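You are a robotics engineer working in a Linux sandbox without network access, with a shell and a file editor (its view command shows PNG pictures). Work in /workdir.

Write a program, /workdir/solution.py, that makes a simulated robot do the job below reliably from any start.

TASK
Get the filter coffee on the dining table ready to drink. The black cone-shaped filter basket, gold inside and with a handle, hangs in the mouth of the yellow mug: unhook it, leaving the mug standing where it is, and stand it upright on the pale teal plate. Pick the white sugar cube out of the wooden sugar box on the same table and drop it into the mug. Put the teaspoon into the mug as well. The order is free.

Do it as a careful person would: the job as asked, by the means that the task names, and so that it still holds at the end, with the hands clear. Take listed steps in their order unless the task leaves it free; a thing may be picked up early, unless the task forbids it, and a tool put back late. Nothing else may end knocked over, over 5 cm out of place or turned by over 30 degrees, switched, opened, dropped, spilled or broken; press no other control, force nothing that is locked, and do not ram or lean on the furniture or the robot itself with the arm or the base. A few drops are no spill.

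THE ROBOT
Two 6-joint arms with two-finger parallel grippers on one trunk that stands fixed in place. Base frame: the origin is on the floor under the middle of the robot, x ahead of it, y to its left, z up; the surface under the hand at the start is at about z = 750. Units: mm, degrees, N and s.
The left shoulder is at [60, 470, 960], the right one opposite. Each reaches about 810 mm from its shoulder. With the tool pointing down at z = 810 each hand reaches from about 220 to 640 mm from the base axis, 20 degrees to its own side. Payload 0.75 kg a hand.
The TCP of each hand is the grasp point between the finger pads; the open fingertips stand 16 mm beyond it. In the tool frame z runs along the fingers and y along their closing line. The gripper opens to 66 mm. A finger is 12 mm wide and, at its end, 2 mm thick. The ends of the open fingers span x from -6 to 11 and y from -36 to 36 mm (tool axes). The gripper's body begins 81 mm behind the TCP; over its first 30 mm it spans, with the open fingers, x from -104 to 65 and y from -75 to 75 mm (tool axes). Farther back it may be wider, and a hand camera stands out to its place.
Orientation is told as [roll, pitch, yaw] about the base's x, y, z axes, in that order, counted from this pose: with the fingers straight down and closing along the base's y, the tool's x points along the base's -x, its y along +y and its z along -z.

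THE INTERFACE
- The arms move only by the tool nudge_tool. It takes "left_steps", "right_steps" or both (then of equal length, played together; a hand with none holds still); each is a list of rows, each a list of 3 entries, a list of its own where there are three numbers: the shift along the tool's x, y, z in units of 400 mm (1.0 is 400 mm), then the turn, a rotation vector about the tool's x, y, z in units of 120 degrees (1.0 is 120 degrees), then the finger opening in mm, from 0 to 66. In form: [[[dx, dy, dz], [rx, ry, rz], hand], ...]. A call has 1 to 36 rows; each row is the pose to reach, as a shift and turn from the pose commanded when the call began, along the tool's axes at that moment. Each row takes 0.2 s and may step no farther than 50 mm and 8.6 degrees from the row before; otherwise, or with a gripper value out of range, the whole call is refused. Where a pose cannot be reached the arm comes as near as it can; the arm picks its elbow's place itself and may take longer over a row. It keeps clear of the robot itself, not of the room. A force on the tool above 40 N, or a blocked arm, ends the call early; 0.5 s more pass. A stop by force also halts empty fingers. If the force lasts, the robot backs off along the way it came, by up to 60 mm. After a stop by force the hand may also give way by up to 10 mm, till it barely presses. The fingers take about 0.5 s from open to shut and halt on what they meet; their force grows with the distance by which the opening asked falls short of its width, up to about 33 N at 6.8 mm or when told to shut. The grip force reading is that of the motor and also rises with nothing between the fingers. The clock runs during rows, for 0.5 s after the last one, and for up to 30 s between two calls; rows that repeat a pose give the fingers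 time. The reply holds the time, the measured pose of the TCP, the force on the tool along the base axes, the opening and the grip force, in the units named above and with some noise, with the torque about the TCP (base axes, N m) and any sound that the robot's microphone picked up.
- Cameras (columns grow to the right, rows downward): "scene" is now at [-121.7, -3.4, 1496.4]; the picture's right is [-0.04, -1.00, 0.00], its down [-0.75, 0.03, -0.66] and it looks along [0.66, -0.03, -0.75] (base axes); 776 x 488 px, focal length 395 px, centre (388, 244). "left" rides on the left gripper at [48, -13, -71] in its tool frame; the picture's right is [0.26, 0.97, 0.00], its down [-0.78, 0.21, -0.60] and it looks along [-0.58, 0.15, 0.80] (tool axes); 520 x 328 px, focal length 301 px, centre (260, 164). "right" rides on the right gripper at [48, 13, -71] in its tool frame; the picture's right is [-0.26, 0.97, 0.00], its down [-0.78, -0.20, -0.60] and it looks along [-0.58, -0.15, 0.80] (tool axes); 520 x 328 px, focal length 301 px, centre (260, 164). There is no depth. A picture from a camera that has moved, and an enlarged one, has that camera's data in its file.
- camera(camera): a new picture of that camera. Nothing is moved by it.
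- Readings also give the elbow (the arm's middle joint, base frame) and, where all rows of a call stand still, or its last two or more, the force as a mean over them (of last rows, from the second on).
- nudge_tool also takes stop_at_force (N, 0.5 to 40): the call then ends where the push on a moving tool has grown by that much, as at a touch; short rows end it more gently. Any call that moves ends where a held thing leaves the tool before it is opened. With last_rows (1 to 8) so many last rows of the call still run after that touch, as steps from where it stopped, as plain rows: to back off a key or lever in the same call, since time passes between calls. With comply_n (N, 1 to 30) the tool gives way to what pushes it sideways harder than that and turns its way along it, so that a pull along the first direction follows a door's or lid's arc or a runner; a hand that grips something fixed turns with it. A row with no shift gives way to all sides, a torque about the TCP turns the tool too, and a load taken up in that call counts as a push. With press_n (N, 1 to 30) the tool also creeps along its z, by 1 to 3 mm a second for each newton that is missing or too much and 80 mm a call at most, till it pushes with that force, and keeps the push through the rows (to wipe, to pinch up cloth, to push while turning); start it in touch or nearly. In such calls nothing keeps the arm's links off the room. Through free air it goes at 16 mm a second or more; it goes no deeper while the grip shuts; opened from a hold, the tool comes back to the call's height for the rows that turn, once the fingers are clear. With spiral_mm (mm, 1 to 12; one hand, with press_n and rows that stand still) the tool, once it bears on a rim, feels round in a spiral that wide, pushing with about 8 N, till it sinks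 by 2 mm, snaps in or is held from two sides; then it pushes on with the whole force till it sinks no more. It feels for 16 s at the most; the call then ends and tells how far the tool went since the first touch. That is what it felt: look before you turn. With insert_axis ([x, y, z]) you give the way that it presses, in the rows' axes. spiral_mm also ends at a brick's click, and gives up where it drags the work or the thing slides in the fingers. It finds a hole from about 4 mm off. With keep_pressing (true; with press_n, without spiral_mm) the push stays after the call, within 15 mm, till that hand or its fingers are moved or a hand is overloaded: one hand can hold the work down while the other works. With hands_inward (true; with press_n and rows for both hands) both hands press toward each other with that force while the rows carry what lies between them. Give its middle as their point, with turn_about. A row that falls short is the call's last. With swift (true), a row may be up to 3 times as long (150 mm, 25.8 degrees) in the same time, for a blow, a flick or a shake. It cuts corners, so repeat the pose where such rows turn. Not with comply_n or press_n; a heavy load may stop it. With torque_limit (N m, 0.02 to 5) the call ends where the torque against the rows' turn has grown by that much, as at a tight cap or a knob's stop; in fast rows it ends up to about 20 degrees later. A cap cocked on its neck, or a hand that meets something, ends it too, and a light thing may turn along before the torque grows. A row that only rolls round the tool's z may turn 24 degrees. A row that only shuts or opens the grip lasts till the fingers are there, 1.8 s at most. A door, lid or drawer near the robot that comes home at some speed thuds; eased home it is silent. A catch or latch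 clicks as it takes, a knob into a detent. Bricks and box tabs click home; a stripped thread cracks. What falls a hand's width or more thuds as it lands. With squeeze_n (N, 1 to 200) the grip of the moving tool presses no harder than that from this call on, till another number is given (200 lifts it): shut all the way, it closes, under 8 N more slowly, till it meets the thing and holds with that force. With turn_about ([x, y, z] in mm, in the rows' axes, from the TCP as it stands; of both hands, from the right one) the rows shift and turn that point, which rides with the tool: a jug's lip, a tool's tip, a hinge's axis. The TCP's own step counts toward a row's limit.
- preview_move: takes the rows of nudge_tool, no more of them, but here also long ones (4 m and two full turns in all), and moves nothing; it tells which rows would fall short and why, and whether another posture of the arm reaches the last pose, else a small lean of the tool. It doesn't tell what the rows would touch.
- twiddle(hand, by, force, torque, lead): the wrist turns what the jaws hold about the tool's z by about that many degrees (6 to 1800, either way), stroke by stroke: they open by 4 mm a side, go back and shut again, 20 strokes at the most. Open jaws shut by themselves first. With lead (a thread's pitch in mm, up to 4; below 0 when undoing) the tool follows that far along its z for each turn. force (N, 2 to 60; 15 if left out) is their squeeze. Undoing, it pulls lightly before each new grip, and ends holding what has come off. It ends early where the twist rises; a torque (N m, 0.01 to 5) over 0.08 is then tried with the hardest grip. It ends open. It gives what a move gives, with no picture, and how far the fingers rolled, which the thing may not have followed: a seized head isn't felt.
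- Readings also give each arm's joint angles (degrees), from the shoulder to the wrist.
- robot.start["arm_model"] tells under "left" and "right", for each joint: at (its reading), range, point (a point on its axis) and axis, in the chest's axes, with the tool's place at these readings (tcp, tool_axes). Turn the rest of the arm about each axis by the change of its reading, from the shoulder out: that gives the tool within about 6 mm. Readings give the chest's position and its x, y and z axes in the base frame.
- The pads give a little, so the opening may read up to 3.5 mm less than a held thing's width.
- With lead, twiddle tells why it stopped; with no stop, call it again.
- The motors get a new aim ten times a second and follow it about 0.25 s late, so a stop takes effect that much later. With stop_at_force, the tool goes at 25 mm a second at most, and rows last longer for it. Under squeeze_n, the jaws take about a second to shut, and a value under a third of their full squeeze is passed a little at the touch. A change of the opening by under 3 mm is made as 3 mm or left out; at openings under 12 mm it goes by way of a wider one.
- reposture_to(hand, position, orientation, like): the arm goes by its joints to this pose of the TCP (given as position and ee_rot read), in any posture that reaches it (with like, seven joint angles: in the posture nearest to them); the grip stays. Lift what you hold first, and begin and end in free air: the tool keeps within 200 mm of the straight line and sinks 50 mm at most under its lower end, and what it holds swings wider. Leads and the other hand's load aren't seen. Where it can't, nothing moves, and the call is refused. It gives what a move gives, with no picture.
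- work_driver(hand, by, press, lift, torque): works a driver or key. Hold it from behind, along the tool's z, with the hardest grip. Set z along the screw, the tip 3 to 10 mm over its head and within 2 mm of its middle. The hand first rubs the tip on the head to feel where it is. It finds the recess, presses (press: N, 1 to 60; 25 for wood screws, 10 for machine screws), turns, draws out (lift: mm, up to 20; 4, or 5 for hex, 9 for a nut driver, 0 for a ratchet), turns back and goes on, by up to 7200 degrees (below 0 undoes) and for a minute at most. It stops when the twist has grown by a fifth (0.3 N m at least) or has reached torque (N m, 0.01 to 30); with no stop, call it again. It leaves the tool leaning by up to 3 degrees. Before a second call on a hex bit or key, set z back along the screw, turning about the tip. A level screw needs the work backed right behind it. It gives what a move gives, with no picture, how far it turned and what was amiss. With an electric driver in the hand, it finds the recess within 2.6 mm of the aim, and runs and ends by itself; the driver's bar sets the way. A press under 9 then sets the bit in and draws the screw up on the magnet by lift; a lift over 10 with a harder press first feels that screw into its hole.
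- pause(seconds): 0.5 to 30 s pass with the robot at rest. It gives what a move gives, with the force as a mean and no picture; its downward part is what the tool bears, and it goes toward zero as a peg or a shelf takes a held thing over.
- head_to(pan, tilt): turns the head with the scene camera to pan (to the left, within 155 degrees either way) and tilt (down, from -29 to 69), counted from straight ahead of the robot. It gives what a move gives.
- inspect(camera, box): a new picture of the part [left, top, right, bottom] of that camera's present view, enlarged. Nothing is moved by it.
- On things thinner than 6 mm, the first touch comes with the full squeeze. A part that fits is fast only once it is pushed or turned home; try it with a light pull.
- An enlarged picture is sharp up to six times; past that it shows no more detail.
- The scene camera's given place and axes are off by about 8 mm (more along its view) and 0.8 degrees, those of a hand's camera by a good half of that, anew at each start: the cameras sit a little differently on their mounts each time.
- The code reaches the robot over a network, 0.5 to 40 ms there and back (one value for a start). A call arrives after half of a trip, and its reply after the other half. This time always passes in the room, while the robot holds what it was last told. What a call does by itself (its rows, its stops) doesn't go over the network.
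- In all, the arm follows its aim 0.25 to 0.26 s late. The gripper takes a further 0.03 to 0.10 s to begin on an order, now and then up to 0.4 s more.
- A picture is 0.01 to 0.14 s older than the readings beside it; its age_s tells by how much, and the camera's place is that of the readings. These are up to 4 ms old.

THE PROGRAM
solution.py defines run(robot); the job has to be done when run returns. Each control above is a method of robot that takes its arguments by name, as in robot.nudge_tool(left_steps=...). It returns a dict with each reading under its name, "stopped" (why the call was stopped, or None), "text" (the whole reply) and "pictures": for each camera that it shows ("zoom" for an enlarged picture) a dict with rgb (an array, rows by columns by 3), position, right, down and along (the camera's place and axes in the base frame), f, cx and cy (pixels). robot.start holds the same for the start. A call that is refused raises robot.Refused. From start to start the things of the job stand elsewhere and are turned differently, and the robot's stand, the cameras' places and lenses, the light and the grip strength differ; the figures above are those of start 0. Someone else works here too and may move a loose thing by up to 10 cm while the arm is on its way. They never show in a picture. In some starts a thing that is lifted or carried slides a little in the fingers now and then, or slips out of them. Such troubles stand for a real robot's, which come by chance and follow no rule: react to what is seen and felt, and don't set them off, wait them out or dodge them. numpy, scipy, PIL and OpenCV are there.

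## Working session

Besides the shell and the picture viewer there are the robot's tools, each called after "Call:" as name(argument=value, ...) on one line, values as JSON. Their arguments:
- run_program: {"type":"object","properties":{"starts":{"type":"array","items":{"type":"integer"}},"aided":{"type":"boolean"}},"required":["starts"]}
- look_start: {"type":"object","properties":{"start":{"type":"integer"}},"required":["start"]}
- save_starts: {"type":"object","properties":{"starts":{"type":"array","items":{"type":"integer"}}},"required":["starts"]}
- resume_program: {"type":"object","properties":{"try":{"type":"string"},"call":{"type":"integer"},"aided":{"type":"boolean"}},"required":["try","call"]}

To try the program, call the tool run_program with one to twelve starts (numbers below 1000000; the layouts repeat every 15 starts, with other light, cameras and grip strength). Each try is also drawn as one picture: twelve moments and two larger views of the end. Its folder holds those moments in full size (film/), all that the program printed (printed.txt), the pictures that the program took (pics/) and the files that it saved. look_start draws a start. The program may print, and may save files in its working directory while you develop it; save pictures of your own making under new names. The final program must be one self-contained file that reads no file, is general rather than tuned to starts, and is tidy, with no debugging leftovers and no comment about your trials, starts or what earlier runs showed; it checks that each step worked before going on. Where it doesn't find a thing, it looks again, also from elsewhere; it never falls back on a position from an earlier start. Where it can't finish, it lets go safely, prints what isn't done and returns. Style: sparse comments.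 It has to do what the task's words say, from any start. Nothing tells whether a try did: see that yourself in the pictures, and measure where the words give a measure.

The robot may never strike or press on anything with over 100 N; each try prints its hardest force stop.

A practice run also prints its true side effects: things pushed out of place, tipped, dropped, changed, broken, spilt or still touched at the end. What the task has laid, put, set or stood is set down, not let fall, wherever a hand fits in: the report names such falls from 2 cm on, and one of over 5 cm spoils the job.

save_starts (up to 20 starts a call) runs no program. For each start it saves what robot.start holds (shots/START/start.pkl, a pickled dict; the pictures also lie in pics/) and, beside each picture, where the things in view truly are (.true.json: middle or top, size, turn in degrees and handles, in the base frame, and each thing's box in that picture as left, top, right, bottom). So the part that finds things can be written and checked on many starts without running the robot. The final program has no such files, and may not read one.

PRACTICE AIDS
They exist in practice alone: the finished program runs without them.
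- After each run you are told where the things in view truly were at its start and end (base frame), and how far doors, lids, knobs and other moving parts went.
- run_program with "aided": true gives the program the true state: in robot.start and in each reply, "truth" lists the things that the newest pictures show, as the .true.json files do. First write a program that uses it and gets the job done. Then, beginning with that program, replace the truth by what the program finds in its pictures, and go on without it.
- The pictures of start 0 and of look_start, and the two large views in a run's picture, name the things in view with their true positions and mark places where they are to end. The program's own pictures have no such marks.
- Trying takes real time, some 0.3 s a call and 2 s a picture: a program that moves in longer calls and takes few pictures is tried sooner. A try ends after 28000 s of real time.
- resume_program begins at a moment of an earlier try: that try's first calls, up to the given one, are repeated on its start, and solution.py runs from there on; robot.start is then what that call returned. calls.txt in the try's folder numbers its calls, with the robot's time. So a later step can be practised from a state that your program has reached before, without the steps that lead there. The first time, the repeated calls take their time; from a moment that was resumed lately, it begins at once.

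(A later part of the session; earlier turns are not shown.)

```bash
cd /workdir; cat w/p3_things.py w/p4_stub.py w/p5_job.py w/dev.py
```

```text
def cylinder_distance(points, radius, top):
    return solid_distance(norm(points[..., :2]) - radius, points[..., 2] - top)


def solid_distance(beside, above):
    return np.where((beside > 0) & (above > 0), np.hypot(beside, above), np.maximum(beside, above))


class Thing:
    """A thing with a known shape, whose x, y and heading are kept in the belief."""

    def __init__(self, name, belief):
        self.name, self.belief = name, belief
        self.foot, self.known = TABLE, False
        belief.add(name, [40, 40, 20])

    def frame(self, place=None):
        x, y, yaw = self.belief[self.name] if place is None else place
        return np.array([x, y, self.foot]), turn(UP, yaw)

    @property
    def origin(self):
        return self.frame()[0]

    def distance(self, points):
        origin, R = self.frame()
        return self.own_distance((points - origin) @ R)


class Basket(Thing):
    HEIGHT, RIM, FOOT, SLOPE = 80.5, 58.2, 42.2, 12

    def own_distance(self, points):
        return cylinder_distance(points, 92, self.HEIGHT)


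class Mug(Thing):
    HEIGHT, RADIUS = 92, 37.5

    def own_distance(self, points):
        return np.minimum(cylinder_distance(points, self.RADIUS, self.HEIGHT), cylinder_distance(points, 74, 78))


class Plate(Thing):
    WELL, RADIUS = 6, 95

    def own_distance(self, points):
        return cylinder_distance(points, self.RADIUS, 16)


class Box(Thing):
    FLOOR, HEIGHT = 6, 54
    OUTER, INNER = np.array([85, 54.5]), np.array([80, 48.6])

    def own_distance(self, points):
        beside = np.maximum((abs(points[..., :2]) - self.OUTER).max(-1), (self.INNER - abs(points[..., :2])).min(-1))
        return solid_distance(beside, points[..., 2] - self.HEIGHT)


class Cube(Thing):
    pass


class Spoon(Thing):
    LENGTH = 131


class World:
    def __init__(self, robot):
        self.robot=robot; self.belief=b=Belief()
        self.arms=[Arm(robot,s,b) for s in('left','right')]
        self.basket,self.mug,self.plate,self.box,self.cube,self.spoon=self.things=[c(n,b) for c,n in((Basket,'filter basket'),(Mug,'yellow mug'),(Plate,'teal plate'),(Box,'wooden sugar box'),(Cube,'sugar cube'),(Spoon,'teaspoon'))]
        self.scene=robot.start['pictures']['scene']
    def turn_head(self,pan,tilt):
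        self.robot.head_to(pan=pan,tilt=tilt); self.scene=self.robot.camera(camera='scene')['pictures']['scene']
        self.robot.tag('table'); self.zoom(np.array([[x,y,z] for x,y,z in((230,-400,750),(230,420,750),(760,420,800),(700,0,930))]))
    def zoom(self,P):
        c=self.scene; q=(P-c['position'])@np.c_[c['right'],c['down'],c['along']]; uv=[c['cx'],c['cy']]+c['f']*q[:,:2]/q[:,2:]
        lo,hi=np.maximum(uv.min(0),0),np.minimum(uv.max(0),[776,488])
        return self.robot.inspect(camera='scene',box=[int(v) for v in(*lo,*hi)])
    def set(self,t):
        T=self.robot.truth
        if t.name not in T:
            if t is not self.box: return False
            r=dict(centre=np.array(T['sugar cube']['centre'])+[15,0,0],yaw=0,foot_top_z=[750],tilt=0)
        else: r=T[t.name]
        c=np.array(r['centre'][:2],float)
        if t in(self.basket,self.mug): c-=14*heading(r['yaw'])[:2]
        self.belief.restart(t.name,[*c,r['yaw'] if t in(self.box,self.cube,self.spoon) else 0]); t.foot=r['foot_top_z'][0]; t.known=True
        return not(t is self.basket and r['tilt']>25)
    def find(self,t):
        if not self.set(t): return False
        r={self.cube:60}.get(t,150); self.robot.tag('find '+t.name)
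        self.zoom(t.origin+combinations((-r,r),(-r,r),(0,90 if t in(self.basket,self.mug) else 0)).T)
        return self.set(t)
    def check(self,t): return self.find(t)
    def look(self,arm,t):
        self.robot.tag('look '+t.name); self.robot.camera(camera=arm.side)
        return self.set(t)
    def clearance(self,points,ignore=()):
        room=[solid_distance(points[...,0]-180,points[...,2]-835)]
        room+=[t.distance(points) for t in(self.basket,self.mug,self.plate,self.box) if t.known and t not in ignore]
        return np.min(room,0)


def hand_shape(gap):
    """Points on the fingers' outer ridges, the camera and the gripper's body, from the fingertips."""
    depth, side, ridge = combinations(np.arange(0, 90, 7), (-1, 1), (0, 1))
    fingers = np.c_[np.where(ridge, 5 + 0.21 * depth, -4.5 - 0.37 * depth),
                    side * (gap / 2 + 2.5 + 0.42 * depth), -depth]
    camera = combinations((40, 56), (-22, 0, 22), (-87,)).T
    body = combinations((-109, -55, 0, 30, 60), (-75, -38, 0, 38, 75), (-97, -135)).T
    return np.r_[fingers, camera, body]


class Job:
    BASKET_GAP, CUBE_GAP, SPOON_GAP = 44, 32, 36
    SPOON_HOLD = 104  # from the end of the bowl to the fingers
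    TRIES = 4

    def __init__(self, robot):
        self.world = World(robot)
        self.arms = self.world.arms
        self.undone = ["basket onto the plate", "sugar cube into the mug", "teaspoon into the mug"]

    def room(self, tips, R, gap, ignore=(), load=np.zeros((0, 3))):
        """Least distance of the hand and its load from the table and the things, for each pose."""
        shape = np.r_[hand_shape(gap), load]
        points = tips[..., None, :] + shape @ R.swapaxes(-1, -2)
        over_table = points[..., 2] - TABLE + np.maximum(0, 30 - norm(shape * [1, 0, 1]))
        return np.minimum(over_table, self.world.clearance(points, ignore)).min(-1)

    def risk(self, arm, tips, R, gap, ignore=()):
        """Near 0 for poses with room to spare, over 1 for those out of reach or in collision."""
        return np.exp(-arm.slack(arm.solve(tips, R)) / 5) + np.exp(-self.room(tips, R, gap, ignore) / 5)

    def travel(self, arm, tip, R, load=np.zeros((0, 3)), step=35):
        """Swings the joints to a pose, on an arc high enough to clear the things."""
        goal = arm.solve(tip, R)
        share = np.linspace(0, 1, 200)[:, None]
        for hump in range(0, 36, 5):
            path = arm.angles + share * (goal - arm.angles) + [0, hump, 0, 0, 0, 0] * np.sin(np.pi * share)
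            tips, axes = arm.pose(path)
            room = self.room(tips[::4], axes[::4], arm.gap, load=load)
            if room.min() > min(40, room[0] - 2, room[-1] - 2):
                break
        pace = np.maximum(norm(np.diff(tips, axis=0)) / step,
                          norm(turn_vector(axes[1:] @ axes[:-1].swapaxes(1, 2))) / 7).cumsum()
        phase = np.linspace(0, 2 * np.pi, int(1.2 * pace[-1]) + 3)[1:]
        marks = pace[-1] * (phase - 0.35 * np.sin(phase)) / (2 * np.pi)
        return arm.follow(path[np.searchsorted(pace[:-1], marks) + 1])

    def withdraw(self, arm):
        """Lifts the hand until it is clear of everything."""
        for _ in range(5):
            tip, R = arm.pose()
            if self.room(tip, R, arm.gap) > 35 and tip[2] > TABLE + 90:
                break
            ways = np.array([UP, unit(UP - R[:, 2]), -R[:, 2]]) * 45
            within_reach = arm.slack(arm.solve(tip + ways, np.array([R] * 3))) > -3
            arm.shift(ways[within_reach.argmax() if within_reach.any() else 2])

    def park(self, arm):
        self.withdraw(arm)
        tip = np.array([330, 400 * arm.sign, 1080.0])
        if norm(arm.pose()[0] - tip) > 30:
            arm.opening = 66.0
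            self.travel(arm, tip, leaning(0, 0), step=42)

    def overlook(self, arm, spot):
        """Holds the hand so that its camera sees a spot on the table from above."""
        way = (spot - arm.shoulder) * [1, 1, 0]
        tip = arm.shoulder * [1, 1, 0] + unit(way) * np.clip(norm(way) - 130, 260, 490) + UP * (TABLE + 250)
        arm.opening = 66.0
        self.travel(arm, tip, leaning(bearing(way), 0))

    def orient(self, arm):
        """Lets an arm find its errors by looking at things that the scene camera has found."""
        for thing in (self.world.basket, self.world.box, self.world.plate):
            if thing.known:
                self.overlook(arm, thing.origin)
                if self.world.look(arm, thing):
                    break
        self.park(arm)

    def close_in(self, arm, thing, tip, R, gap, standoffs):
        """Comes in along the fingers, steering by the hand's camera; gives the pose to grasp at, or None."""
        origin, axes = thing.frame()
        offset, grasp = (tip - origin) @ axes, axes.T @ R
        arm.opening = float(gap)
        if not self.travel(arm, tip - standoffs[0] * R[:, 2], R):
            return None
        for standoff in standoffs[1:]:
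            if not self.world.look(arm, thing):
                return None
            origin, axes = thing.frame()
            if norm(origin + axes @ offset - tip) > 30 or norm(turn_vector(axes @ grasp @ R.T)) > 15:
                return None
            tip, R = origin + axes @ offset, axes @ grasp
            if not arm.steer(tip - standoff * R[:, 2], R, within=1.5 + standoff / 12):
                return None
        return tip, R

    def rim_pinches(self):
        """Ways to pinch the basket's wall, in its own frame: fingertips, tool axes, tilt and kind of hold."""
        tilt, side, azimuth = combinations(range(15, 56, 5), (-1, 1), range(0, 360, 10))
        outward, along = heading(azimuth), heading(azimuth + 90 * side)
        down = -UP * cos(Basket.SLOPE) - outward * sin(Basket.SLOPE)
        z = down * cos(tilt)[:, None] + along * sin(tilt)[:, None]
        x = down * sin(tilt)[:, None] - along * cos(tilt)[:, None]
        tips = outward * Basket.RIM + UP * Basket.HEIGHT + down * 10 + z * (11 / cos(tilt))[:, None]
        return tips, np.stack([x, np.cross(z, x), z], -1), tilt, tilt * side

    def pinch_risks(self, arm, origin, axes):
        tips, R, _, _ = self.rim_pinches()
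        tips, R = origin + tips @ axes.T, axes @ R
        ignore = (self.world.basket,)
        return tips, R, np.max([self.risk(arm, tips + shift, R, self.BASKET_GAP, ignore)
                                for shift in (0, UP * 40, -85 * R[..., 2])], 0)

    def carry_basket(self, arm, kind):
        """Carries the pinched basket to above the plate; gives the pose to set it down at, or None."""
        plate, kinds = self.world.plate, self.rim_pinches()[3]
        tips, axes, risks = self.pinch_risks(arm, plate.origin + UP * Plate.WELL, np.eye(3))
        start = arm.pose()
        costs = risks + norm(turn_vector(axes @ start[1].T)) / 400 + 10 * (kinds != kind)
        for i in np.argsort(costs)[:12]:
            over = np.r_[tips[i][:2], start[0][2]], axes[i]
            if costs[i] < 1.5 and arm.slack(arm.solve(*line(start, over, 20))).min() > 0:
                return (tips[i], axes[i]) if arm.glide(over, (tips[i] + UP * 30, axes[i]), step=22) else None
        return None

    def move_basket(self):
        world, basket, plate = self.world, self.world.basket, self.world.plate
        _, _, tilts, kinds = self.rim_pinches()
        plans = []
        for arm in self.arms:
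            tips, axes, risks = self.pinch_risks(arm, *basket.frame())
            at_plate = self.pinch_risks(arm, plate.origin + UP * Plate.WELL, np.eye(3))[2]
            risks = np.maximum(risks, [at_plate[kinds == kind].min() for kind in kinds])
            i = np.argmin(risks + tilts / 150)
            plans.append((risks[i], arm, tips[i], axes[i], kinds[i]))
        risk, arm, tip, R, kind = min(plans, key=lambda plan: plan[0])
        print("basket plan", arm.side, risk, kind, tip, arm.solve(tip, R))  # DEV
        if risk > 1:
            return
        if self.close_in(arm, basket, tip, R, self.BASKET_GAP, (85, 45, 0, 0)) and 1.5 < arm.grip(0) < 9:
            basket.known = False
            arm.shift(UP * 40, step=8)
            for _ in range(self.TRIES):
                aimed_at = plate.origin
                goal = arm.gap > 1.5 and self.carry_basket(arm, kind)
                if not goal:
                    break
                if not world.check(plate) or norm(plate.origin - aimed_at) < 15:
                    arm.steer(goal[0] + UP * 10, goal[1], within=4, step=8)
                    arm.touch_down(*goal, depth=15)
                    break
        arm.grip(self.BASKET_GAP)
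        arm.shift(-60 * arm.pose()[1][:, 2])
        self.park(arm)

    def basket_on_plate(self):
        basket, plate = self.world.basket, self.world.plate
        return basket.known and basket.foot < TABLE + 20 and norm((basket.origin - plate.origin)[:2]) < 35

    def place_basket(self):
        for attempt in range(self.TRIES + 1):
            if not (self.world.find(self.world.plate) and self.world.find(self.world.basket)):
                return False
            if self.basket_on_plate() or attempt == self.TRIES:
                return self.basket_on_plate()
            self.move_basket()

    def over_mug(self, arm, plan, holding, load):
        """Brings the load above the mug, following the mug if it has moved; gives the pose to let go at."""
        for _ in range(self.TRIES):
            aimed_at = self.world.mug.origin
            risk, tip, R, above = plan()
            print("mug plan", arm.side, risk, tip, arm.solve(tip, R))  # DEV
            if risk > 1 or not self.travel(arm, above, R, load, step=28) or arm.gap < holding:
                return None
            if self.world.check(self.world.mug) and norm(self.world.mug.origin - aimed_at) < 10:
                shift = self.world.mug.origin - aimed_at
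                return (tip + shift, R) if arm.steer(above + shift, R, within=5) and arm.gap > holding else None
        return None

    def drop_plan(self, arm):
        mug = self.world.mug.origin
        yaw, tilt = combinations(bearing(mug - arm.shoulder) + np.arange(-40, 41, 10), range(10, 61, 5))
        R, tip = leaning(yaw, tilt), mug + UP * (Mug.HEIGHT + 5)
        tips = np.tile(tip, (len(R), 1))
        risks = np.maximum(self.risk(arm, tips, R, 30, (self.world.mug,)), self.risk(arm, tips + UP * 45, R, 30))
        i = np.argmin(risks + tilt / 300)
        return risks[i], tip, R[i], tip + UP * 40

    def move_cube(self):
        cube = self.world.cube
        origin, axes = cube.frame()
        yaw, tilt, lean = combinations(bearing(axes[:, 0]) + np.arange(0, 360, 90), range(-24, 53, 4), (-8, -4, 0, 4, 8))
        R = turn(heading(yaw), lean) @ leaning(yaw, tilt)
        tips = np.tile(origin + UP * 4, (len(R), 1))
        plans = []
        for arm in self.arms:
            risks = np.max([self.risk(arm, tips - back * R[..., 2], R, self.CUBE_GAP, (self.world.plate,))
                            for back in (0, 25, 100)], 0)
            i = np.argmin(risks + abs(tilt - 15) / 300 + abs(lean) / 80)
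            plans.append((max(risks[i], self.drop_plan(arm)[0]), arm, R[i]))
            print("cube plan", arm.side, risks[i], yaw[i], tilt[i], lean[i], arm.solve(tips[0], R[i]))  # DEV
        risk, arm, R = min(plans, key=lambda plan: plan[0])
        if risk > 1:
            return False
        dropped = False
        if self.close_in(arm, cube, tips[0], R, self.CUBE_GAP, (100, 55, 22, 0, 0)) and arm.grip(0) > 8:
            arm.shift(-70 * R[:, 2])
            self.withdraw(arm)
            goal = arm.gap > 8 and self.over_mug(arm, lambda: self.drop_plan(arm), 8, np.zeros((0, 3)))
            dropped = bool(goal) and arm.steer(*goal, within=4, step=10) and arm.gap > 8
        arm.grip(30)
        self.park(arm)
        return dropped

    def place_cube(self):
        for _ in range(self.TRIES):
            self.world.find(self.world.box)
            if not (self.world.find(self.world.mug) and self.world.find(self.world.cube)):
                return False
            if self.move_cube():
                return True
        return False

    def dip_plan(self, arm, to_bowl):
        """Best pose to let go of the spoon in the mug, given the spoon's direction in the tool's axes."""
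        mug = self.world.mug.origin
        yaw, tilt, roll = combinations(bearing(mug - arm.shoulder) + np.arange(-60, 61, 10), range(20, 81, 4),
                                       range(-180, 180, 15))
        R = leaning(yaw, tilt) @ turn(UP, roll)
        R = R[(R @ to_bowl)[:, 2] < -sin(66)]
        way = R @ to_bowl
        steep = -way[:, 2:]
        tips = mug + UP * 55 - way * (self.SPOON_HOLD - 39 / steep)
        above = tips - way * (Mug.HEIGHT + 9) / steep
        risks = np.max([self.risk(arm, at, R, self.SPOON_GAP) for at in (tips, above, tips + UP * 45)], 0)
        i = np.argmin(risks + abs(acos(steep[:, 0]) - 14) / 100)
        return risks[i], tips[i], R[i], above[i]

    def move_spoon(self):
        spoon = self.world.spoon
        origin, axes = spoon.frame()
        tip = origin - axes[:, 0] * (self.SPOON_HOLD - Spoon.LENGTH / 2) + UP * 2
        plans = []
        for arm, (flip, tilt) in itertools.product(self.arms, [(180, -28), (180, -16), (180, 0), (0, 36), (0, 20)]):
            R = leaning(bearing(axes[:, 0]) + flip, tilt)
            risk = max(self.risk(arm, tip + shift, R, self.SPOON_GAP) for shift in (0, UP * 60, -90 * R[:, 2]))
            if risk < 1:
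                plans.append((max(risk, self.dip_plan(arm, axes[:, 0] @ R)[0]) + len(plans) / 20, arm, R))
                print("spoon plan", arm.side, risk, plans[-1][0], flip, tilt, arm.solve(tip, R))  # DEV
        if not plans:
            return False
        _, arm, R = min(plans, key=lambda plan: plan[0])
        dipped = False
        goal = self.close_in(arm, spoon, tip, R, self.SPOON_GAP, (90, 45, 18, 9))
        if goal and arm.touch_down(*goal, depth=12) and arm.grip(0) > 3:
            to_bowl = spoon.frame()[1][:, 0] @ arm.pose()[1]
            load = np.outer([50, self.SPOON_HOLD], to_bowl)
            arm.shift(UP * 70)
            self.withdraw(arm)
            goal = arm.gap > 3 and self.over_mug(arm, lambda: self.dip_plan(arm, to_bowl), 3, load)
            dipped = bool(goal) and arm.steer(*goal, within=4, step=10) and arm.gap > 3
        arm.grip(self.SPOON_GAP)
        arm.shift(UP * 45)
        self.park(arm)
        return dipped

    def place_spoon(self):
        for _ in range(self.TRIES):
            if not (self.world.find(self.world.mug) and self.world.find(self.world.spoon)):
                return False
            if self.move_spoon():
                self.world.find(self.world.mug)
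                return True
        return False

    def do(self):
        for arm in self.arms:
            self.park(arm)
        self.world.turn_head(0, 50)
        for thing in self.world.things:
            self.world.find(thing)
        for arm in self.arms:
            self.orient(arm)
        for step, name in zip((self.place_basket, self.place_cube, self.place_spoon), list(self.undone)):
            if step():
                self.undone.remove(name)
            elif step == self.place_basket and self.world.basket.foot > TABLE + 50:
                break


def run(robot):
    job = Job(robot)
    job.do()
    print("Not done: " + ", ".join(job.undone) if job.undone else "Done.")


import pickle, time, traceback
np.set_printoptions(precision=1, suppress=True, linewidth=200)
class Log:
    def __init__(s,robot,verbose=True): s._r=robot; s.start=robot.start; s.Refused=robot.Refused; s.log=[('start',{},robot.start,None)]; s.v=verbose; s.truth=None; s.now={}; s._tag=None; s.see(robot.start)
    def tag(s,t): s._tag=t
    def see(s,r):
        if r.get('truth'):
            old=s.truth or {}; s.truth=dict(old)
            for t in r['truth']:
                o=s.now.get(t['name']); s.truth[t['name']]=t
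                if o and (np.abs(np.array(o['centre'])-t['centre']).max()>1.5 or abs(o['tilt']-t['tilt'])>1 or abs(o['yaw']-t['yaw'])>2): print('      *',t['name'],t['centre'],'yaw',t['yaw'],'tilt',t['tilt'],t['foot_top_z']); s.now[t['name']]=t
                elif not o: s.now[t['name']]=t
    def __getattr__(s,n):
        f=getattr(s._r,n)
        def g(**kw):
            r=f(**kw); s.log.append((n,kw,r,s._tag))
            if s.v and n=='nudge_tool':
                for side in('left','right'):
                    if side+'_steps' in kw:
                        R=Rotation.from_euler("xyz", r[side + "_ee_rot"], degrees=True).as_matrix() @ DOWNWARD
                        print('  #%d t%.1f'%(len(s.log)-1,r['time']),side[0],len(kw[side+'_steps']),r[side+'_position']+R@TIP,r[side+'_ee_rot'],'F',r[side+'_ft_force'],'gap',r[side+'_finger_gap'],sys._getframe(2).f_code.co_name,sys._getframe(3).f_code.co_name,sys._getframe(4).f_code.co_name)
            elif n in('camera','inspect'): print('  #%d'%(len(s.log)-1),n,kw['camera'],s._tag)
            s._tag=None
            if 'time' in r:
                t=[x for x in r['text'].split('\n') if not x.startswith(('left_','right_','chest','head','time','stops so far','stopped in')) and 'joints allow' not in x]
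                if t or r['stopped']: print('  #%d !!'%(len(s.log)-1),r['stopped'],t)
            s.see(r); return r
        return g
    def save(s):
        out=[]
        for n,kw,r,tag in s.log:
            r=dict(r)
            if r.get('pictures'): r['pictures']={k:{**p,'rgb':cv2.imencode('.png',p['rgb'])[1]} for k,p in r['pictures'].items()}
            out.append((n,kw,r,tag))
        pickle.dump(out,open('log.pkl','wb'))
import sys, builtins
_trace=[]
def print(*a):
    t=' '.join(str(x) for x in a); _trace.append(t)
    if t.startswith(('Done','Not done','cpu','!')) or '!!' in t: builtins.print(t[:230])
_run=run
def run(robot):
    robot=Log(robot)
    try: _run(robot)
    except Exception: print('!'+traceback.format_exc()); raise
    finally: robot.save(); print('cpu',round(time.process_time())); open('trace.txt','w').write('\n'.join(_trace))
```

```bash
cd /workdir; cat w/vis.py; cat w/cover.py
```

```text
import cv2, pickle, sys
from scipy.optimize import least_squares
exec(open('/workdir/w/base.py').read())
def unit(v): return v/np.linalg.norm(v,axis=-1,keepdims=True)
class Cam:
    def __init__(s,pic):
        s.rgb=pic['rgb']; s.p=np.array(pic['position'],float)
        s.R=Rot.from_matrix(np.c_[pic['right'],pic['down'],pic['along']]).as_matrix()
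        s.f=pic['f']; s.c=np.array([pic['cx'],pic['cy']])-0.5
        s.h,s.w=s.rgb.shape[:2]
        s.img=np.log(cv2.GaussianBlur(s.rgb.astype(np.float32),(0,0),0.8)+25)
        s.free=np.ones((s.h,s.w),np.uint8)
    def proj(s,P,p=None,R=None):
        q=(P-(s.p if p is None else p))@(s.R if R is None else R)
        return s.c+s.f*q[...,:2]/np.maximum(q[...,2:],1)
def seg(a,b,n):
    t=(np.arange(n)[:,None]+.5)/n; a=np.array(a,float); b=np.array(b,float)
    return a+(b-a)*t,np.tile(unit(b-a),(n,1))
def arc(c,r,a):
    a=np.asarray(a); z=0*a
    return np.array(c)+r*np.c_[np.cos(a),np.sin(a),z],np.c_[-np.sin(a),np.cos(a),z]
def cat(L): return np.concatenate([l[0] for l in L]),np.concatenate([l[1] for l in L])
def cone_sides(c,r0,z0,r1,z1,eye,n=12):
    d=eye[:2]-c[:2]; D=np.hypot(*d); az=np.arctan2(d[1],d[0]); k=(r0+(r1-r0)*(eye[2]-z0)/(z1-z0))/D
    if abs(k)>=1: return [],az,0
    h=np.arccos(k)
    return [seg([c[0]+r0*np.cos(a),c[1]+r0*np.sin(a),z0],[c[0]+r1*np.cos(a),c[1]+r1*np.sin(a),z1],n) for a in (az-h,az+h)],az,h
G=dict(rt=57,ri=55,rb=38,mr=38,mb=37,bl=85,bw=55,wall=8,bt=805,pr=95,pz=765.5)
def scene_model(t,eye):
    L=[]
    c=t['filter basket']+[0.5,0,0]
    L.append(arc([c[0],c[1],923],G['ri'],np.linspace(0,2*np.pi,60)))
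    s,az,h=cone_sides(c,G['rb'],842,G['rt'],923,eye); L+=s
    if h: L.append(arc([c[0],c[1],842],G['rb'],az+np.linspace(-h,h,16)*.9))
    s,az,h=cone_sides(c,G['mb'],752,G['mr'],830,eye); L+=s
    c=t['teal plate']; L.append(arc([c[0],c[1],G['pz']],G['pr'],np.linspace(0,2*np.pi,60)))
    c=t['sugar cube']+[15,0,0]
    sq=[(1,1),(-1,1),(-1,-1),(1,-1)]
    for i in range(4):
        a,b=np.array(sq[i]),np.array(sq[(i+1)%4]); nrm=(a+b)/2
        A_=c[:2]+a*[G['bl'],G['bw']]; B_=c[:2]+b*[G['bl'],G['bw']]
        front=nrm@(eye[:2]-A_)>0
        if front: L.append(seg([*A_,751],[*B_,751],16))
        else: L.append(seg([*A_,G['bt']-.5],[*B_,G['bt']-.5],16))
        w=G['wall']
        if front: L.append(seg([*(A_-a*w),G['bt']],[*(B_-b*w),G['bt']],16))
    return cat(L)
def profiles(cam,P,Tn,p,R,reach):
    uv=cam.proj(P,p,R); t=unit(cam.proj(P+Tn*.5,p,R)-uv+1e-9); n=np.c_[-t[:,1],t[:,0]]
    s=np.arange(-reach-1,reach+2)
    g=(uv[:,None]+s[None,:,None]*n[:,None]).astype(np.float32)
    v=sum(cv2.remap(cam.img,g+np.float32(k*t[:,None]),None,cv2.INTER_LINEAR,borderMode=cv2.BORDER_REPLICATE) for k in(-1.5,0,1.5))/3
    ok=cv2.remap(cam.free,g,None,cv2.INTER_NEAREST)[:,1:-1]>0
    d=(v[:,2:]-v[:,:-2])/2
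    m=d.mean(-1,keepdims=True)
    st=np.sqrt(m[...,0]**2+12*((d-m)**2).mean(-1))*ok
    return uv,n,st,ok[:,reach]
def fit(cam,model,x,place,prior,reaches=(16,10,6,4,3)):
    for reach in reaches:
        p,R=place(x); P,Tn=model(p)
        uv,n,st,ok=profiles(cam,P,Tn,p,R,reach)
        s=np.arange(-reach,reach+1)
        peak=np.zeros_like(st); peak[:,1:-1]=np.where((st[:,1:-1]>=st[:,2:])&(st[:,1:-1]>st[:,:-2]),st[:,1:-1],0)
        k=(np.sqrt(peak)*np.exp(-.5*(s/reach/.8)**2)).argmax(1); i=np.arange(len(k))
        good=ok&(peak[i,k]>0.02); k=np.clip(k,1,len(s)-2)
        a,b,c=st[i,k-1],st[i,k],st[i,k+1]
        tgt=uv+(s[k]+np.clip((a-c)/(2*(a-2*b+c)-1e-9),-.5,.5))[:,None]*n
        def res(x):
            r=((cam.proj(P[good],*place(x))-tgt[good])*n[good]).sum(1)
            sc=max(.7,reach/5)
            return np.r_[np.sign(r)*np.sqrt(np.log1p((r/sc)**2)),prior(x)]
        sol=least_squares(res,x,max_nfev=20); x=sol.x
    r=((cam.proj(P,*place(x))-tgt)*n).sum(1)
    return x,(good&(abs(r)<1.2)).sum(),ok.sum(),np.sqrt(np.diag(np.linalg.inv(sol.jac.T@sol.jac)))
def coarse(cam,model,x,place,span=45):
    best=(-1,)
    gx=cv2.Sobel(cam.img,-1,1,0,scale=.125); gy=cv2.Sobel(cam.img,-1,0,1,scale=.125)
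    maps=[]
    for a in np.arange(8)*np.pi/8:
        d=gx*np.cos(a)+gy*np.sin(a); m=d.mean(-1,keepdims=True)
        e=-gx*np.sin(a)+gy*np.cos(a); me=e.mean(-1,keepdims=True)
        st=np.sqrt(m[...,0]**2+12*((d-m)**2).mean(-1))-np.sqrt(me[...,0]**2+12*((e-me)**2).mean(-1))
        maps.append(np.pad(cv2.GaussianBlur((np.clip(st,0,.1)*cam.free).astype(np.float32),(0,0),2),span*2))
    for roll in(-6,-4,-2,0,2,4,6):
      for adv in (-10,0,10):
        p,R=place(x); P,Tn=model(p); R2=R@mat([0,0,roll]); p2=p+adv*R[:,2]
        uv=cam.proj(P,p2,R2); t=cam.proj(P+Tn*.5,p2,R2)-uv
        o=np.round((np.arctan2(t[:,1],t[:,0])+np.pi/2)/(np.pi/8)).astype(int)%8
        acc=np.zeros((2*span+1,)*2)
        for (u,v),k in zip(np.round(uv).astype(int),o):
            if -span<u<cam.w+span and -span<v<cam.h+span: acc+=maps[k][v+span:v+3*span+1,u+span:u+3*span+1]
        j=np.unravel_index(acc.argmax(),acc.shape)
        if acc.max()>best[0]: best=(acc.max(),roll,adv,j[1]-span,j[0]-span)
    _,roll,adv,du,dv=best
    return p+adv*R[:,2],R@mat([0,0,roll])@mat(np.degrees([dv/cam.f,-du/cam.f,0]))
def draw(cam,uv,k=1):
    im=cv2.resize(cam.rgb,None,fx=k,fy=k,interpolation=cv2.INTER_CUBIC)
    for u in uv:
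        if np.all(abs(u)<5000): cv2.circle(im,tuple(np.round(((u+.5)*k-.5)*16).astype(int)),16,(255,0,0),-1,cv2.LINE_AA,4)
    return im
def sheet(ims,cols,name,w=None):
    if w: ims=[cv2.resize(i,(w,int(w*488/776)),interpolation=cv2.INTER_AREA) for i in ims]
    while len(ims)%cols: ims.append(ims[0]*0)
    cv2.imwrite(name,np.vstack([np.hstack(ims[i:i+cols]) for i in range(0,len(ims),cols)])[...,::-1])
MOUNT={'left':(np.array([48,-12.7,-71.]),Rot.from_matrix(np.array([[0.2555,0.9668,0],[-0.776,0.205,-0.5965],[-0.577,0.1525,0.8026]]).T).as_matrix()),
       'right':(np.array([48,12.7,-71.]),Rot.from_matrix(np.array([[-0.2555,0.9668,0],[-0.776,-0.205,-0.5965],[-0.577,-0.1525,0.8026]]).T).as_matrix())}
def shots(d):
    log=pickle.load(open(d+'/log.pkl','rb')); last=log[0][2]
    for n,kw,r in log[1:]:
        if 'left_position' in r: last=r
        if n in('camera','inspect'): yield kw['camera'],list(r['pictures'].values())[0],last,r
def fingers(gap):
    L=[]; inside=[]
    for s in(1,-1):
        A_=np.array([10,s*gap/2,16]); B_=A_-[9.5,0,0]; A2=A_+[0,s*2.45,0]; da=np.array([.21,s*.42,-1]); db=np.array([-.37,s*.1,-1])
        H=np.array([3.76,s*(gap/2+2.04),-1.34]); dc=np.array([.193,s*.108,-1])
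        L+=[seg(A_-[1,0,0],B_+[1,0,0],8),seg(A2+da*2,A2+da*24,14),seg(B_+db*2,B_+db*26,14),seg(H+db*2,H+db*14,8),seg(H+dc,H+dc*8,6)]
    return cat(L)
def mount(cam,side,gap):
    p0,Rm=MOUNT[side]; P,Tn=fingers(gap)
    lum=cv2.GaussianBlur(cam.img.mean(-1),(0,0),1.2)
    g=np.array([(a,b,c) for a in np.arange(-12,12.1,1) for b in np.arange(-12,12.1,1) for c in np.arange(-30,30.1,2)])@Rm.T
    uv=cam.proj(P[None]-g[:,None],p0,Rm); t=unit(cam.proj(P+Tn,p0,Rm)-cam.proj(P,p0,Rm)); n=np.c_[-t[:,1],t[:,0]]
    a,b=[cv2.remap(lum,(uv+k*n).astype(np.float32),None,cv2.INTER_LINEAR,borderMode=cv2.BORDER_REPLICATE) for k in(2,-2)]
    x=g[np.clip(abs(a-b),0,.25).sum(1).argmax()]
    return fit(cam,lambda p:(P,Tn),x,lambda x:(p0+x,Rm),lambda x:x/30,(5,3,3))
def mask_fingers(cam,side,gap,m):
    p0,Rm=MOUNT[side]
    for s in(1,-1):
        A_=np.array([10,s*gap/2,16]); B_=A_-[9.5,0,0]; A2=A_+[0,s*2.45,0]; da=np.array([.21,s*.42,-1]); db=np.array([-.37,s*.1,-1])
        a,a2,b,fa,fb=cam.proj(np.array([A_,A2,B_,A2+da*20,B_+db*20]),p0+m,Rm)
        poly=np.array([a,a2,a2+unit(fa-a2)*1500,b+unit(fb-b)*1500,b]).round().astype(np.int32)
        cv2.fillPoly(cam.free,[poly],0); cv2.polylines(cam.free,[poly],True,0,7)
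import pickle,sys,time
for f in('p1_math','p2_arm','p3_things'): exec(open(f'w/{f}.py').read())
np.set_printoptions(precision=1,suppress=True,linewidth=200)
class Rb: start=pickle.load(open('shots/0/start.pkl','rb'))
b=Belief(); arm=Arm(Rb,'left',b); box=Box('box',b)
def hand_shape(gap):
    depth=np.array([0,6,13,20,27,34,41,48,55,62,69,78,88.])
    near=np.interp(depth,(0,52,60,70,77),(5,16,24,24,16)); far=np.interp(depth,(0,66,77),(-4.5,-30,-24))
    ridge=np.r_[np.c_[near,np.minimum(2.3+.42*depth,27),-depth],np.c_[far,np.minimum(2.3+.42*depth,27),-depth]]
    x,d=combinations((-4.5,0,5),(0,6,12)); pad=np.c_[x*(1+d/16),.1*d,-d]
    finger=np.r_[pad,ridge]
    rail=combinations((-24,16),np.arange(-75,76,12.5),(-90,)).T
    cam=[48,-13,-98]+12*np.r_[np.eye(3),-np.eye(3),[[.7,0,.7]]]
    housing=combinations((-115,),(-25,25),(-110,-135)).T
    pts=np.r_[finger,finger*[1,-1,1],rail,cam,housing]; side=np.r_[np.ones(len(finger)),-np.ones(len(finger)),np.zeros(len(pts)-2*len(finger))]
    return pts+np.asarray(gap)[...,None,None]/2*side[:,None]*LEFT
def best_of(cost,low,high):
    rng=np.random.default_rng(0); low,high=np.array(low,float),np.array(high,float); t=rng.uniform(low,high,(2500,len(low)))
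    for spread in(.12,.08,.04,.02,.01):
        e=t[np.argsort(cost(t)[0])[:25]]; t=np.r_[e,np.clip(e.repeat(20,0)+rng.normal(0,spread,(500,len(low)))*(high-low),low,high)]
    c=cost(t); i=c[0].argmin(); return t[i],[x[i] for x in c]
def plan(c,drag=False):
    def cost(t):
        yaw,tilt,lean,gap,dx,dy,h=t.T; R=turn(heading(yaw),lean)@leaning(yaw,tilt)
        tips=c+heading(yaw)*dx[:,None]+heading(yaw+90)*dy[:,None]+UP*h[:,None]
        P=tips[:,None]+hand_shape(gap)@R.swapaxes(1,2)
        room=box.distance(P).min(1)
        if not drag: room=np.minimum(room,solid_distance((abs(P-c)[...,:2]-8).max(-1),P[...,2]-c[2]-12).min(1))
        room=np.minimum(room,(P[...,2]-c[2]).min(1)+4)
        sl=arm.slack(arm.joints(tips,R))
        pen=0 if drag else (wrap(yaw,90)/45)**2+(lean/40)**2+(dx/10)**2+((h-5)/10)**2+(dy/20)**2
        return np.exp(-room/3)+np.exp(-sl/5)+pen+((tilt-15)/120)**2,room,sl
    if drag: return best_of(cost,(-180,-30,-30,0,-5,-5,14),(180,55,30,0.1,5,5,14.1))
    return best_of(cost,(-180,-30,-25,20,-4,-5,3),(180,55,25,36,4,5,8))
for bx,by in[(655,140),(655,190),(605,140),(555,90)]:
    b.restart('box',[bx,by,0]); print('box',bx,by)
    for dx in(-63,-45,-15,40,63):
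        for dy in(-35,-15,15,35):
            c=np.array([bx+dx,by+dy,756.]); t,(k,room,sl)=plan(c); s=''
            if room<2 or sl<3: t2,(k2,r2,s2)=plan(c,True); s='DRAG room %.1f slack %.1f %s'%(r2,s2,t2[:3])
            if k>.55: print('  ',dx,dy,'cost %.2f room %.1f slack %.1f'%(k,room,sl),t,s)
```

```bash
cd /workdir; ls runs/007_start12 runs/007_start12/pics | head -80; cat w/mont.py; cat w/t5.py; cat w/fake.py
```

```text
runs/007_start12:
calls.txt
film
film.png
log.pkl
pics
printed.txt
solution.py
trace.txt

runs/007_start12/pics:
000_left.json
000_left.png
000_right.json
000_right.png
000_scene.json
000_scene.png
005_scene.json
005_scene.png
006_zoom.json
006_zoom.png
007_zoom.json
007_zoom.png
008_zoom.json
008_zoom.png
009_zoom.json
009_zoom.png
010_zoom.json
010_zoom.png
011_zoom.json
011_zoom.png
012_zoom.json
012_zoom.png
014_left.json
014_left.png
018_right.json
018_right.png
021_zoom.json
021_zoom.png
022_zoom.json
022_zoom.png
024_left.json
024_left.png
027_left.json
027_left.png
032_left.json
032_left.png
041_zoom.json
041_zoom.png
042_zoom.json
042_zoom.png
045_left.json
045_left.png
048_left.json
048_left.png
054_left.json
054_left.png
059_zoom.json
059_zoom.png
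084_zoom.json
084_zoom.png
085_zoom.json
085_zoom.png
086_zoom.json
086_zoom.png
087_zoom.json
087_zoom.png
088_zoom.json
088_zoom.png
090_left.json
090_left.png
093_left.json
093_left.png
095_left.json
095_left.png
097_left.json
097_left.png
103_zoom.json
103_zoom.png
111_zoom.json
import sys
from PIL import Image, ImageDraw
out=sys.argv[1]; cols=int(sys.argv[2]); w=int(sys.argv[3]); fs=sys.argv[4:]
h=int(w*488/776)
im=Image.new('RGB',(w*cols,h*((len(fs)+cols-1)//cols)))
for i,f in enumerate(fs):
    a=Image.open(f).convert('RGB'); a.thumbnail((w,h)) if a.size[0]>w else None
    if a.size[0]<w and a.size[1]<h:
        k=min(w/a.size[0],h/a.size[1]); a=a.resize((int(a.size[0]*k),int(a.size[1]*k)),Image.BICUBIC)
    ImageDraw.Draw(a).text((2,2),'/'.join(f.split('/')[-3:]).replace('/pics',''),fill=(255,0,0))
    im.paste(a,((i%cols)*w,(i//cols)*h))
im.save(out)
exec(open('/workdir/w/vis.py').read())
from scipy.sparse import lil_matrix
names='mx ro ri zt rb zb mr mb bl bw il iw fl fw bt pr pz bx'.split()
g0=np.array([-14,57,55,922,43,842,38,38,85,55,77,47,85,55,803,95,765.5,0]); gs=np.array([5,1,3,3,5,3,1,3,2,2,4,4,2,2,3,.2,1.5,1])
def model(t,g,eye):
    d=dict(zip(names,g)); L=[]
    c=t['yellow mug']*[1,1,0]+[d['mx'],0,0]
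    s,az,h=cone_sides(c,d['rb'],d['zb'],d['ro'],d['zt'],eye); L+=s if s else [seg([0,0,0],[0,0,1],12)]*2
    L.append(arc(c+[0,0,d['zt']],d['ri'],np.linspace(0,2*np.pi,50)))
    L.append(arc(c+[0,0,d['zb']],d['rb'],az+np.linspace(-h,h,16)*.9))
    s,az,h=cone_sides(c,d['mr'],758,d['mr'],820,eye); L+=s
    L.append(arc(c+[0,0,751],d['mb'],az+np.linspace(-h,h,12)*.9))
    L.append(arc(t['teal plate']*[1,1,0]+[0,0,d['pz']],d['pr'],np.linspace(0,2*np.pi,60)))
    c=t['sugar cube'][:2]+[15+d['bx'],0]; sq=np.array([(1,1),(-1,1),(-1,-1),(1,-1)])
    o=lambda a:[*(c+a*[d['bl'],d['bw']]),d['bt']]; i_=lambda a:[*(c+a*[d['il'],d['iw']]),d['bt']]; f=lambda a:[*(c+a*[d['fl'],d['fw']]),750]
    fr=[((sq[i]+sq[(i+1)%4])/2)@(eye[:2]-(t['sugar cube'][:2]+[15,0]+sq[i]*[85,55]))>0 for i in range(4)]
    for i in range(4):
        a,b=sq[i],sq[(i+1)%4]
        L+=[seg(f(a),f(b),14),seg(i_(a),i_(b),14)] if fr[i] else [seg(o(a),o(b),14)]
        if fr[i]!=fr[i-1]: L.append(seg(f(a),o(a),8))
    return cat(L)
V=[]
for d in sys.argv[1:]:
    mm={}
    for side,p,last,r in shots(d):
        if side=='scene':
            t={t['name']:np.array(t['centre']) for t in r['truth']}; continue
        if last[side+'_finger_gap']<60: continue
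        cam=Cam(p); tcp=np.array(last[side+'_position'])
        if side not in mm: mm[side]=mount(cam,side,66)[0]
        mask_fingers(cam,side,66,mm[side]); p0,Rm=MOUNT[side]; R=cam.R@Rm.T
        tip=np.array([5,0,16.]); tw=tcp+R@tip
        def place(x,R=R,tw=tw,o=p0+mm[side]-tip,Rm=Rm):
            Rt=mat(x[3:])@R
            return tw+x[:3]+Rt@o,Rt@Rm
        md=lambda e:model(t,g0,e)
        pc,Rc=coarse(cam,md,np.zeros(6),place)
        Rt=Rc@Rm.T; x=np.r_[pc-Rt@(p0+mm[side]-tip)-tw,rv(Rt@R.T)]
        x,n,N,sd=fit(cam,md,x,place,lambda x:np.r_[x[:3]/6,x[3:]/4],(10,8,6,4,3,3))
        V.append(dict(cam=cam,t=t,place=place,x=x,eye=place(x)[0],side=side,d=d,last=last,R=R))
g=g0.copy(); G_=len(g)
for reach in(8,6,5,4,3,3):
    for v in V:
        P,Tn=model(v['t'],g,v['eye']); uv,n,st,ok=profiles(v['cam'],P,Tn,*v['place'](v['x']),reach)
        k=np.clip(st.argmax(1),1,2*reach-1); j=np.arange(len(k)); a,b,cc=st[j,k-1],st[j,k],st[j,k+1]
        v['m']=(uv+(k-reach+np.clip((a-cc)/(2*(a-2*b+cc)-1e-9),-.5,.5))[:,None]*n,n,ok&(b>.02))
    def rr(v,g,x):
        t,n,ok=v['m']; r=(((v['cam'].proj(model(v['t'],g,v['eye'])[0],*v['place'](x))-t)*n).sum(1))[ok]
        return np.r_[np.sign(r)*np.sqrt(np.log1p((r/(reach/4))**2)),x[:3]/8,x[3:]/5]
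    for it in range(3):
        H=np.diag(1/gs**2); b=(g-g0)/gs**2; keep=[]
        for v in V:
            r=rr(v,g,v['x']); Jg=np.array([(rr(v,g+e*.01,v['x'])-r)/.01 for e in np.eye(G_)]).T; Jx=np.array([(rr(v,g,v['x']+e*.002)-r)/.002 for e in np.eye(6)]).T
            Ci=np.linalg.inv(Jx.T@Jx); B=Jg.T@Jx; H+=Jg.T@Jg-B@Ci@B.T; b+=Jg.T@r-B@Ci@Jx.T@r; keep.append((Ci,B,Jx.T@r))
        dg=-np.linalg.solve(H,b); g=g+dg
        for v,(Ci,B,c) in zip(V,keep): v['x']=v['x']-Ci@(c+B.T@dg); v['sd']=np.sqrt(np.diag(Ci))
    print({k:round(v,1) for k,v in zip(names,g.tolist())})
out=[]
for v in V:
    s=v['side']; x=v['x']; r=rr(v,g,x)[:-6]
    print(v['d'][-1],s[0],np.array(v['last'][s+'_position']).round().astype(int),'q',np.array(v['last'][s+'_joint angles'])[[0,1,3,4,5,6]].round().astype(int),'dtip',x[:3],'rot',x[3:],'tool',v['R'].T@x[3:],(abs(r)<1).sum(),len(r))
    out.append((v['d'],s,v['last'],x,v['sd'],(abs(r)<1).mean()))
pickle.dump(out,open('w/errs.pkl','wb'))
sheet([draw(v['cam'],v['cam'].proj(model(v['t'],g,v['eye'])[0],*v['place'](v['x']))) for v in V[2:25:2]],3,'w/a.png')
# kinematic stand-in to shake out planner bugs
import pickle,json,glob,sys
src=open('/workdir/solution.py').read().split('import pickle, time')[0]; exec(src)
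np.set_printoptions(precision=1, suppress=True, linewidth=200)
class Fake:
    def __init__(s,k):
        s.start=pickle.load(open(f'/workdir/shots/{k}/start.pkl','rb')); s.st=dict(s.start)
        s.truth={t['name']:t for t in json.load(open(glob.glob(f'/workdir/shots/{k}/pics/*scene.true.json')[0]))['things']}
        s.n=0; s.rows=0; s.held=None
        m=np.array(s.truth.get('yellow mug',s.truth.get('filter basket'))['centre'])*[1,1,0]
        s.truth.setdefault('yellow mug',dict(centre=m,yaw=0,tilt=0,foot_top_z=[750]))
        s.truth.setdefault('sugar cube',dict(centre=m+[65,170,0],yaw=0,tilt=0,foot_top_z=[756]))
        s.truth.setdefault('teaspoon',dict(centre=m+[-85,-150,0],yaw=90,tilt=0,foot_top_z=[750]))
    def tag(s,t): pass
    def head_to(s,**k): pass
    def camera(s,camera): return s.start
    def inspect(s,**k): return s.start
    def nudge_tool(s,**k):
        side='left' if 'left_steps' in k else 'right'; rows=k[side+'_steps']; s.n+=1; s.rows+=len(rows)
        p=np.array(s.st[side+'_position']); R=Rotation.from_euler("xyz", s.st[side + "_ee_rot"], degrees=True).as_matrix() @ DOWNWARD
        a=np.zeros(3); A=np.eye(3); assert len(rows)<=36
        for d,r,g in rows:
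            B=turn(np.array(r)*120); assert norm(np.array(d)*400-a)<50 and norm(turn_vector(B@A.T))<8.6; a=np.array(d)*400; A=B
        p=p+R@a; R=R@A; tip=p+R@TIP
        if tip[2]<752: p[2]+=752-tip[2]
        if g==0 and not s.held: s.held='b' if tip[2]>800 else 'c'
        if g>0:
            if s.held=='b': s.truth['filter basket']=dict(s.truth['teal plate'],foot_top_z=[756])
            s.held=None
        s.st[side+'_position']=p; s.st[side+'_ee_rot']=Rotation.from_matrix(R@DOWNWARD).as_euler('xyz',degrees=True); s.st[side+'_finger_gap']=max(g,{'b':4,'c':12,None:0}[s.held])
        return dict(s.st,stopped=None,text='')
Arm.follow=lambda s,p:s.command(zip(*s.forward(p)))
import time
for k in map(int,sys.argv[1:]):
    t=time.time(); f=Fake(k); print('==',k); run(f); print(f.n,f.rows,round(time.time()-t,1))
```

```bash
cd /workdir; python w/mont.py w/a.png 4 480 runs/007_start12/pics/00[5-9]*.png runs/007_start12/pics/01*.png runs/007_start12/pics/02*.png runs/007_start12/pics/03*.png runs/007_start12/pics/04*.png runs/007_start12/pics/054*.png; python w/mont.py w/b.png 4 480 $(ls runs/007_start12/pics/*.png | tail -n +24)
```

```text
(no output)
```

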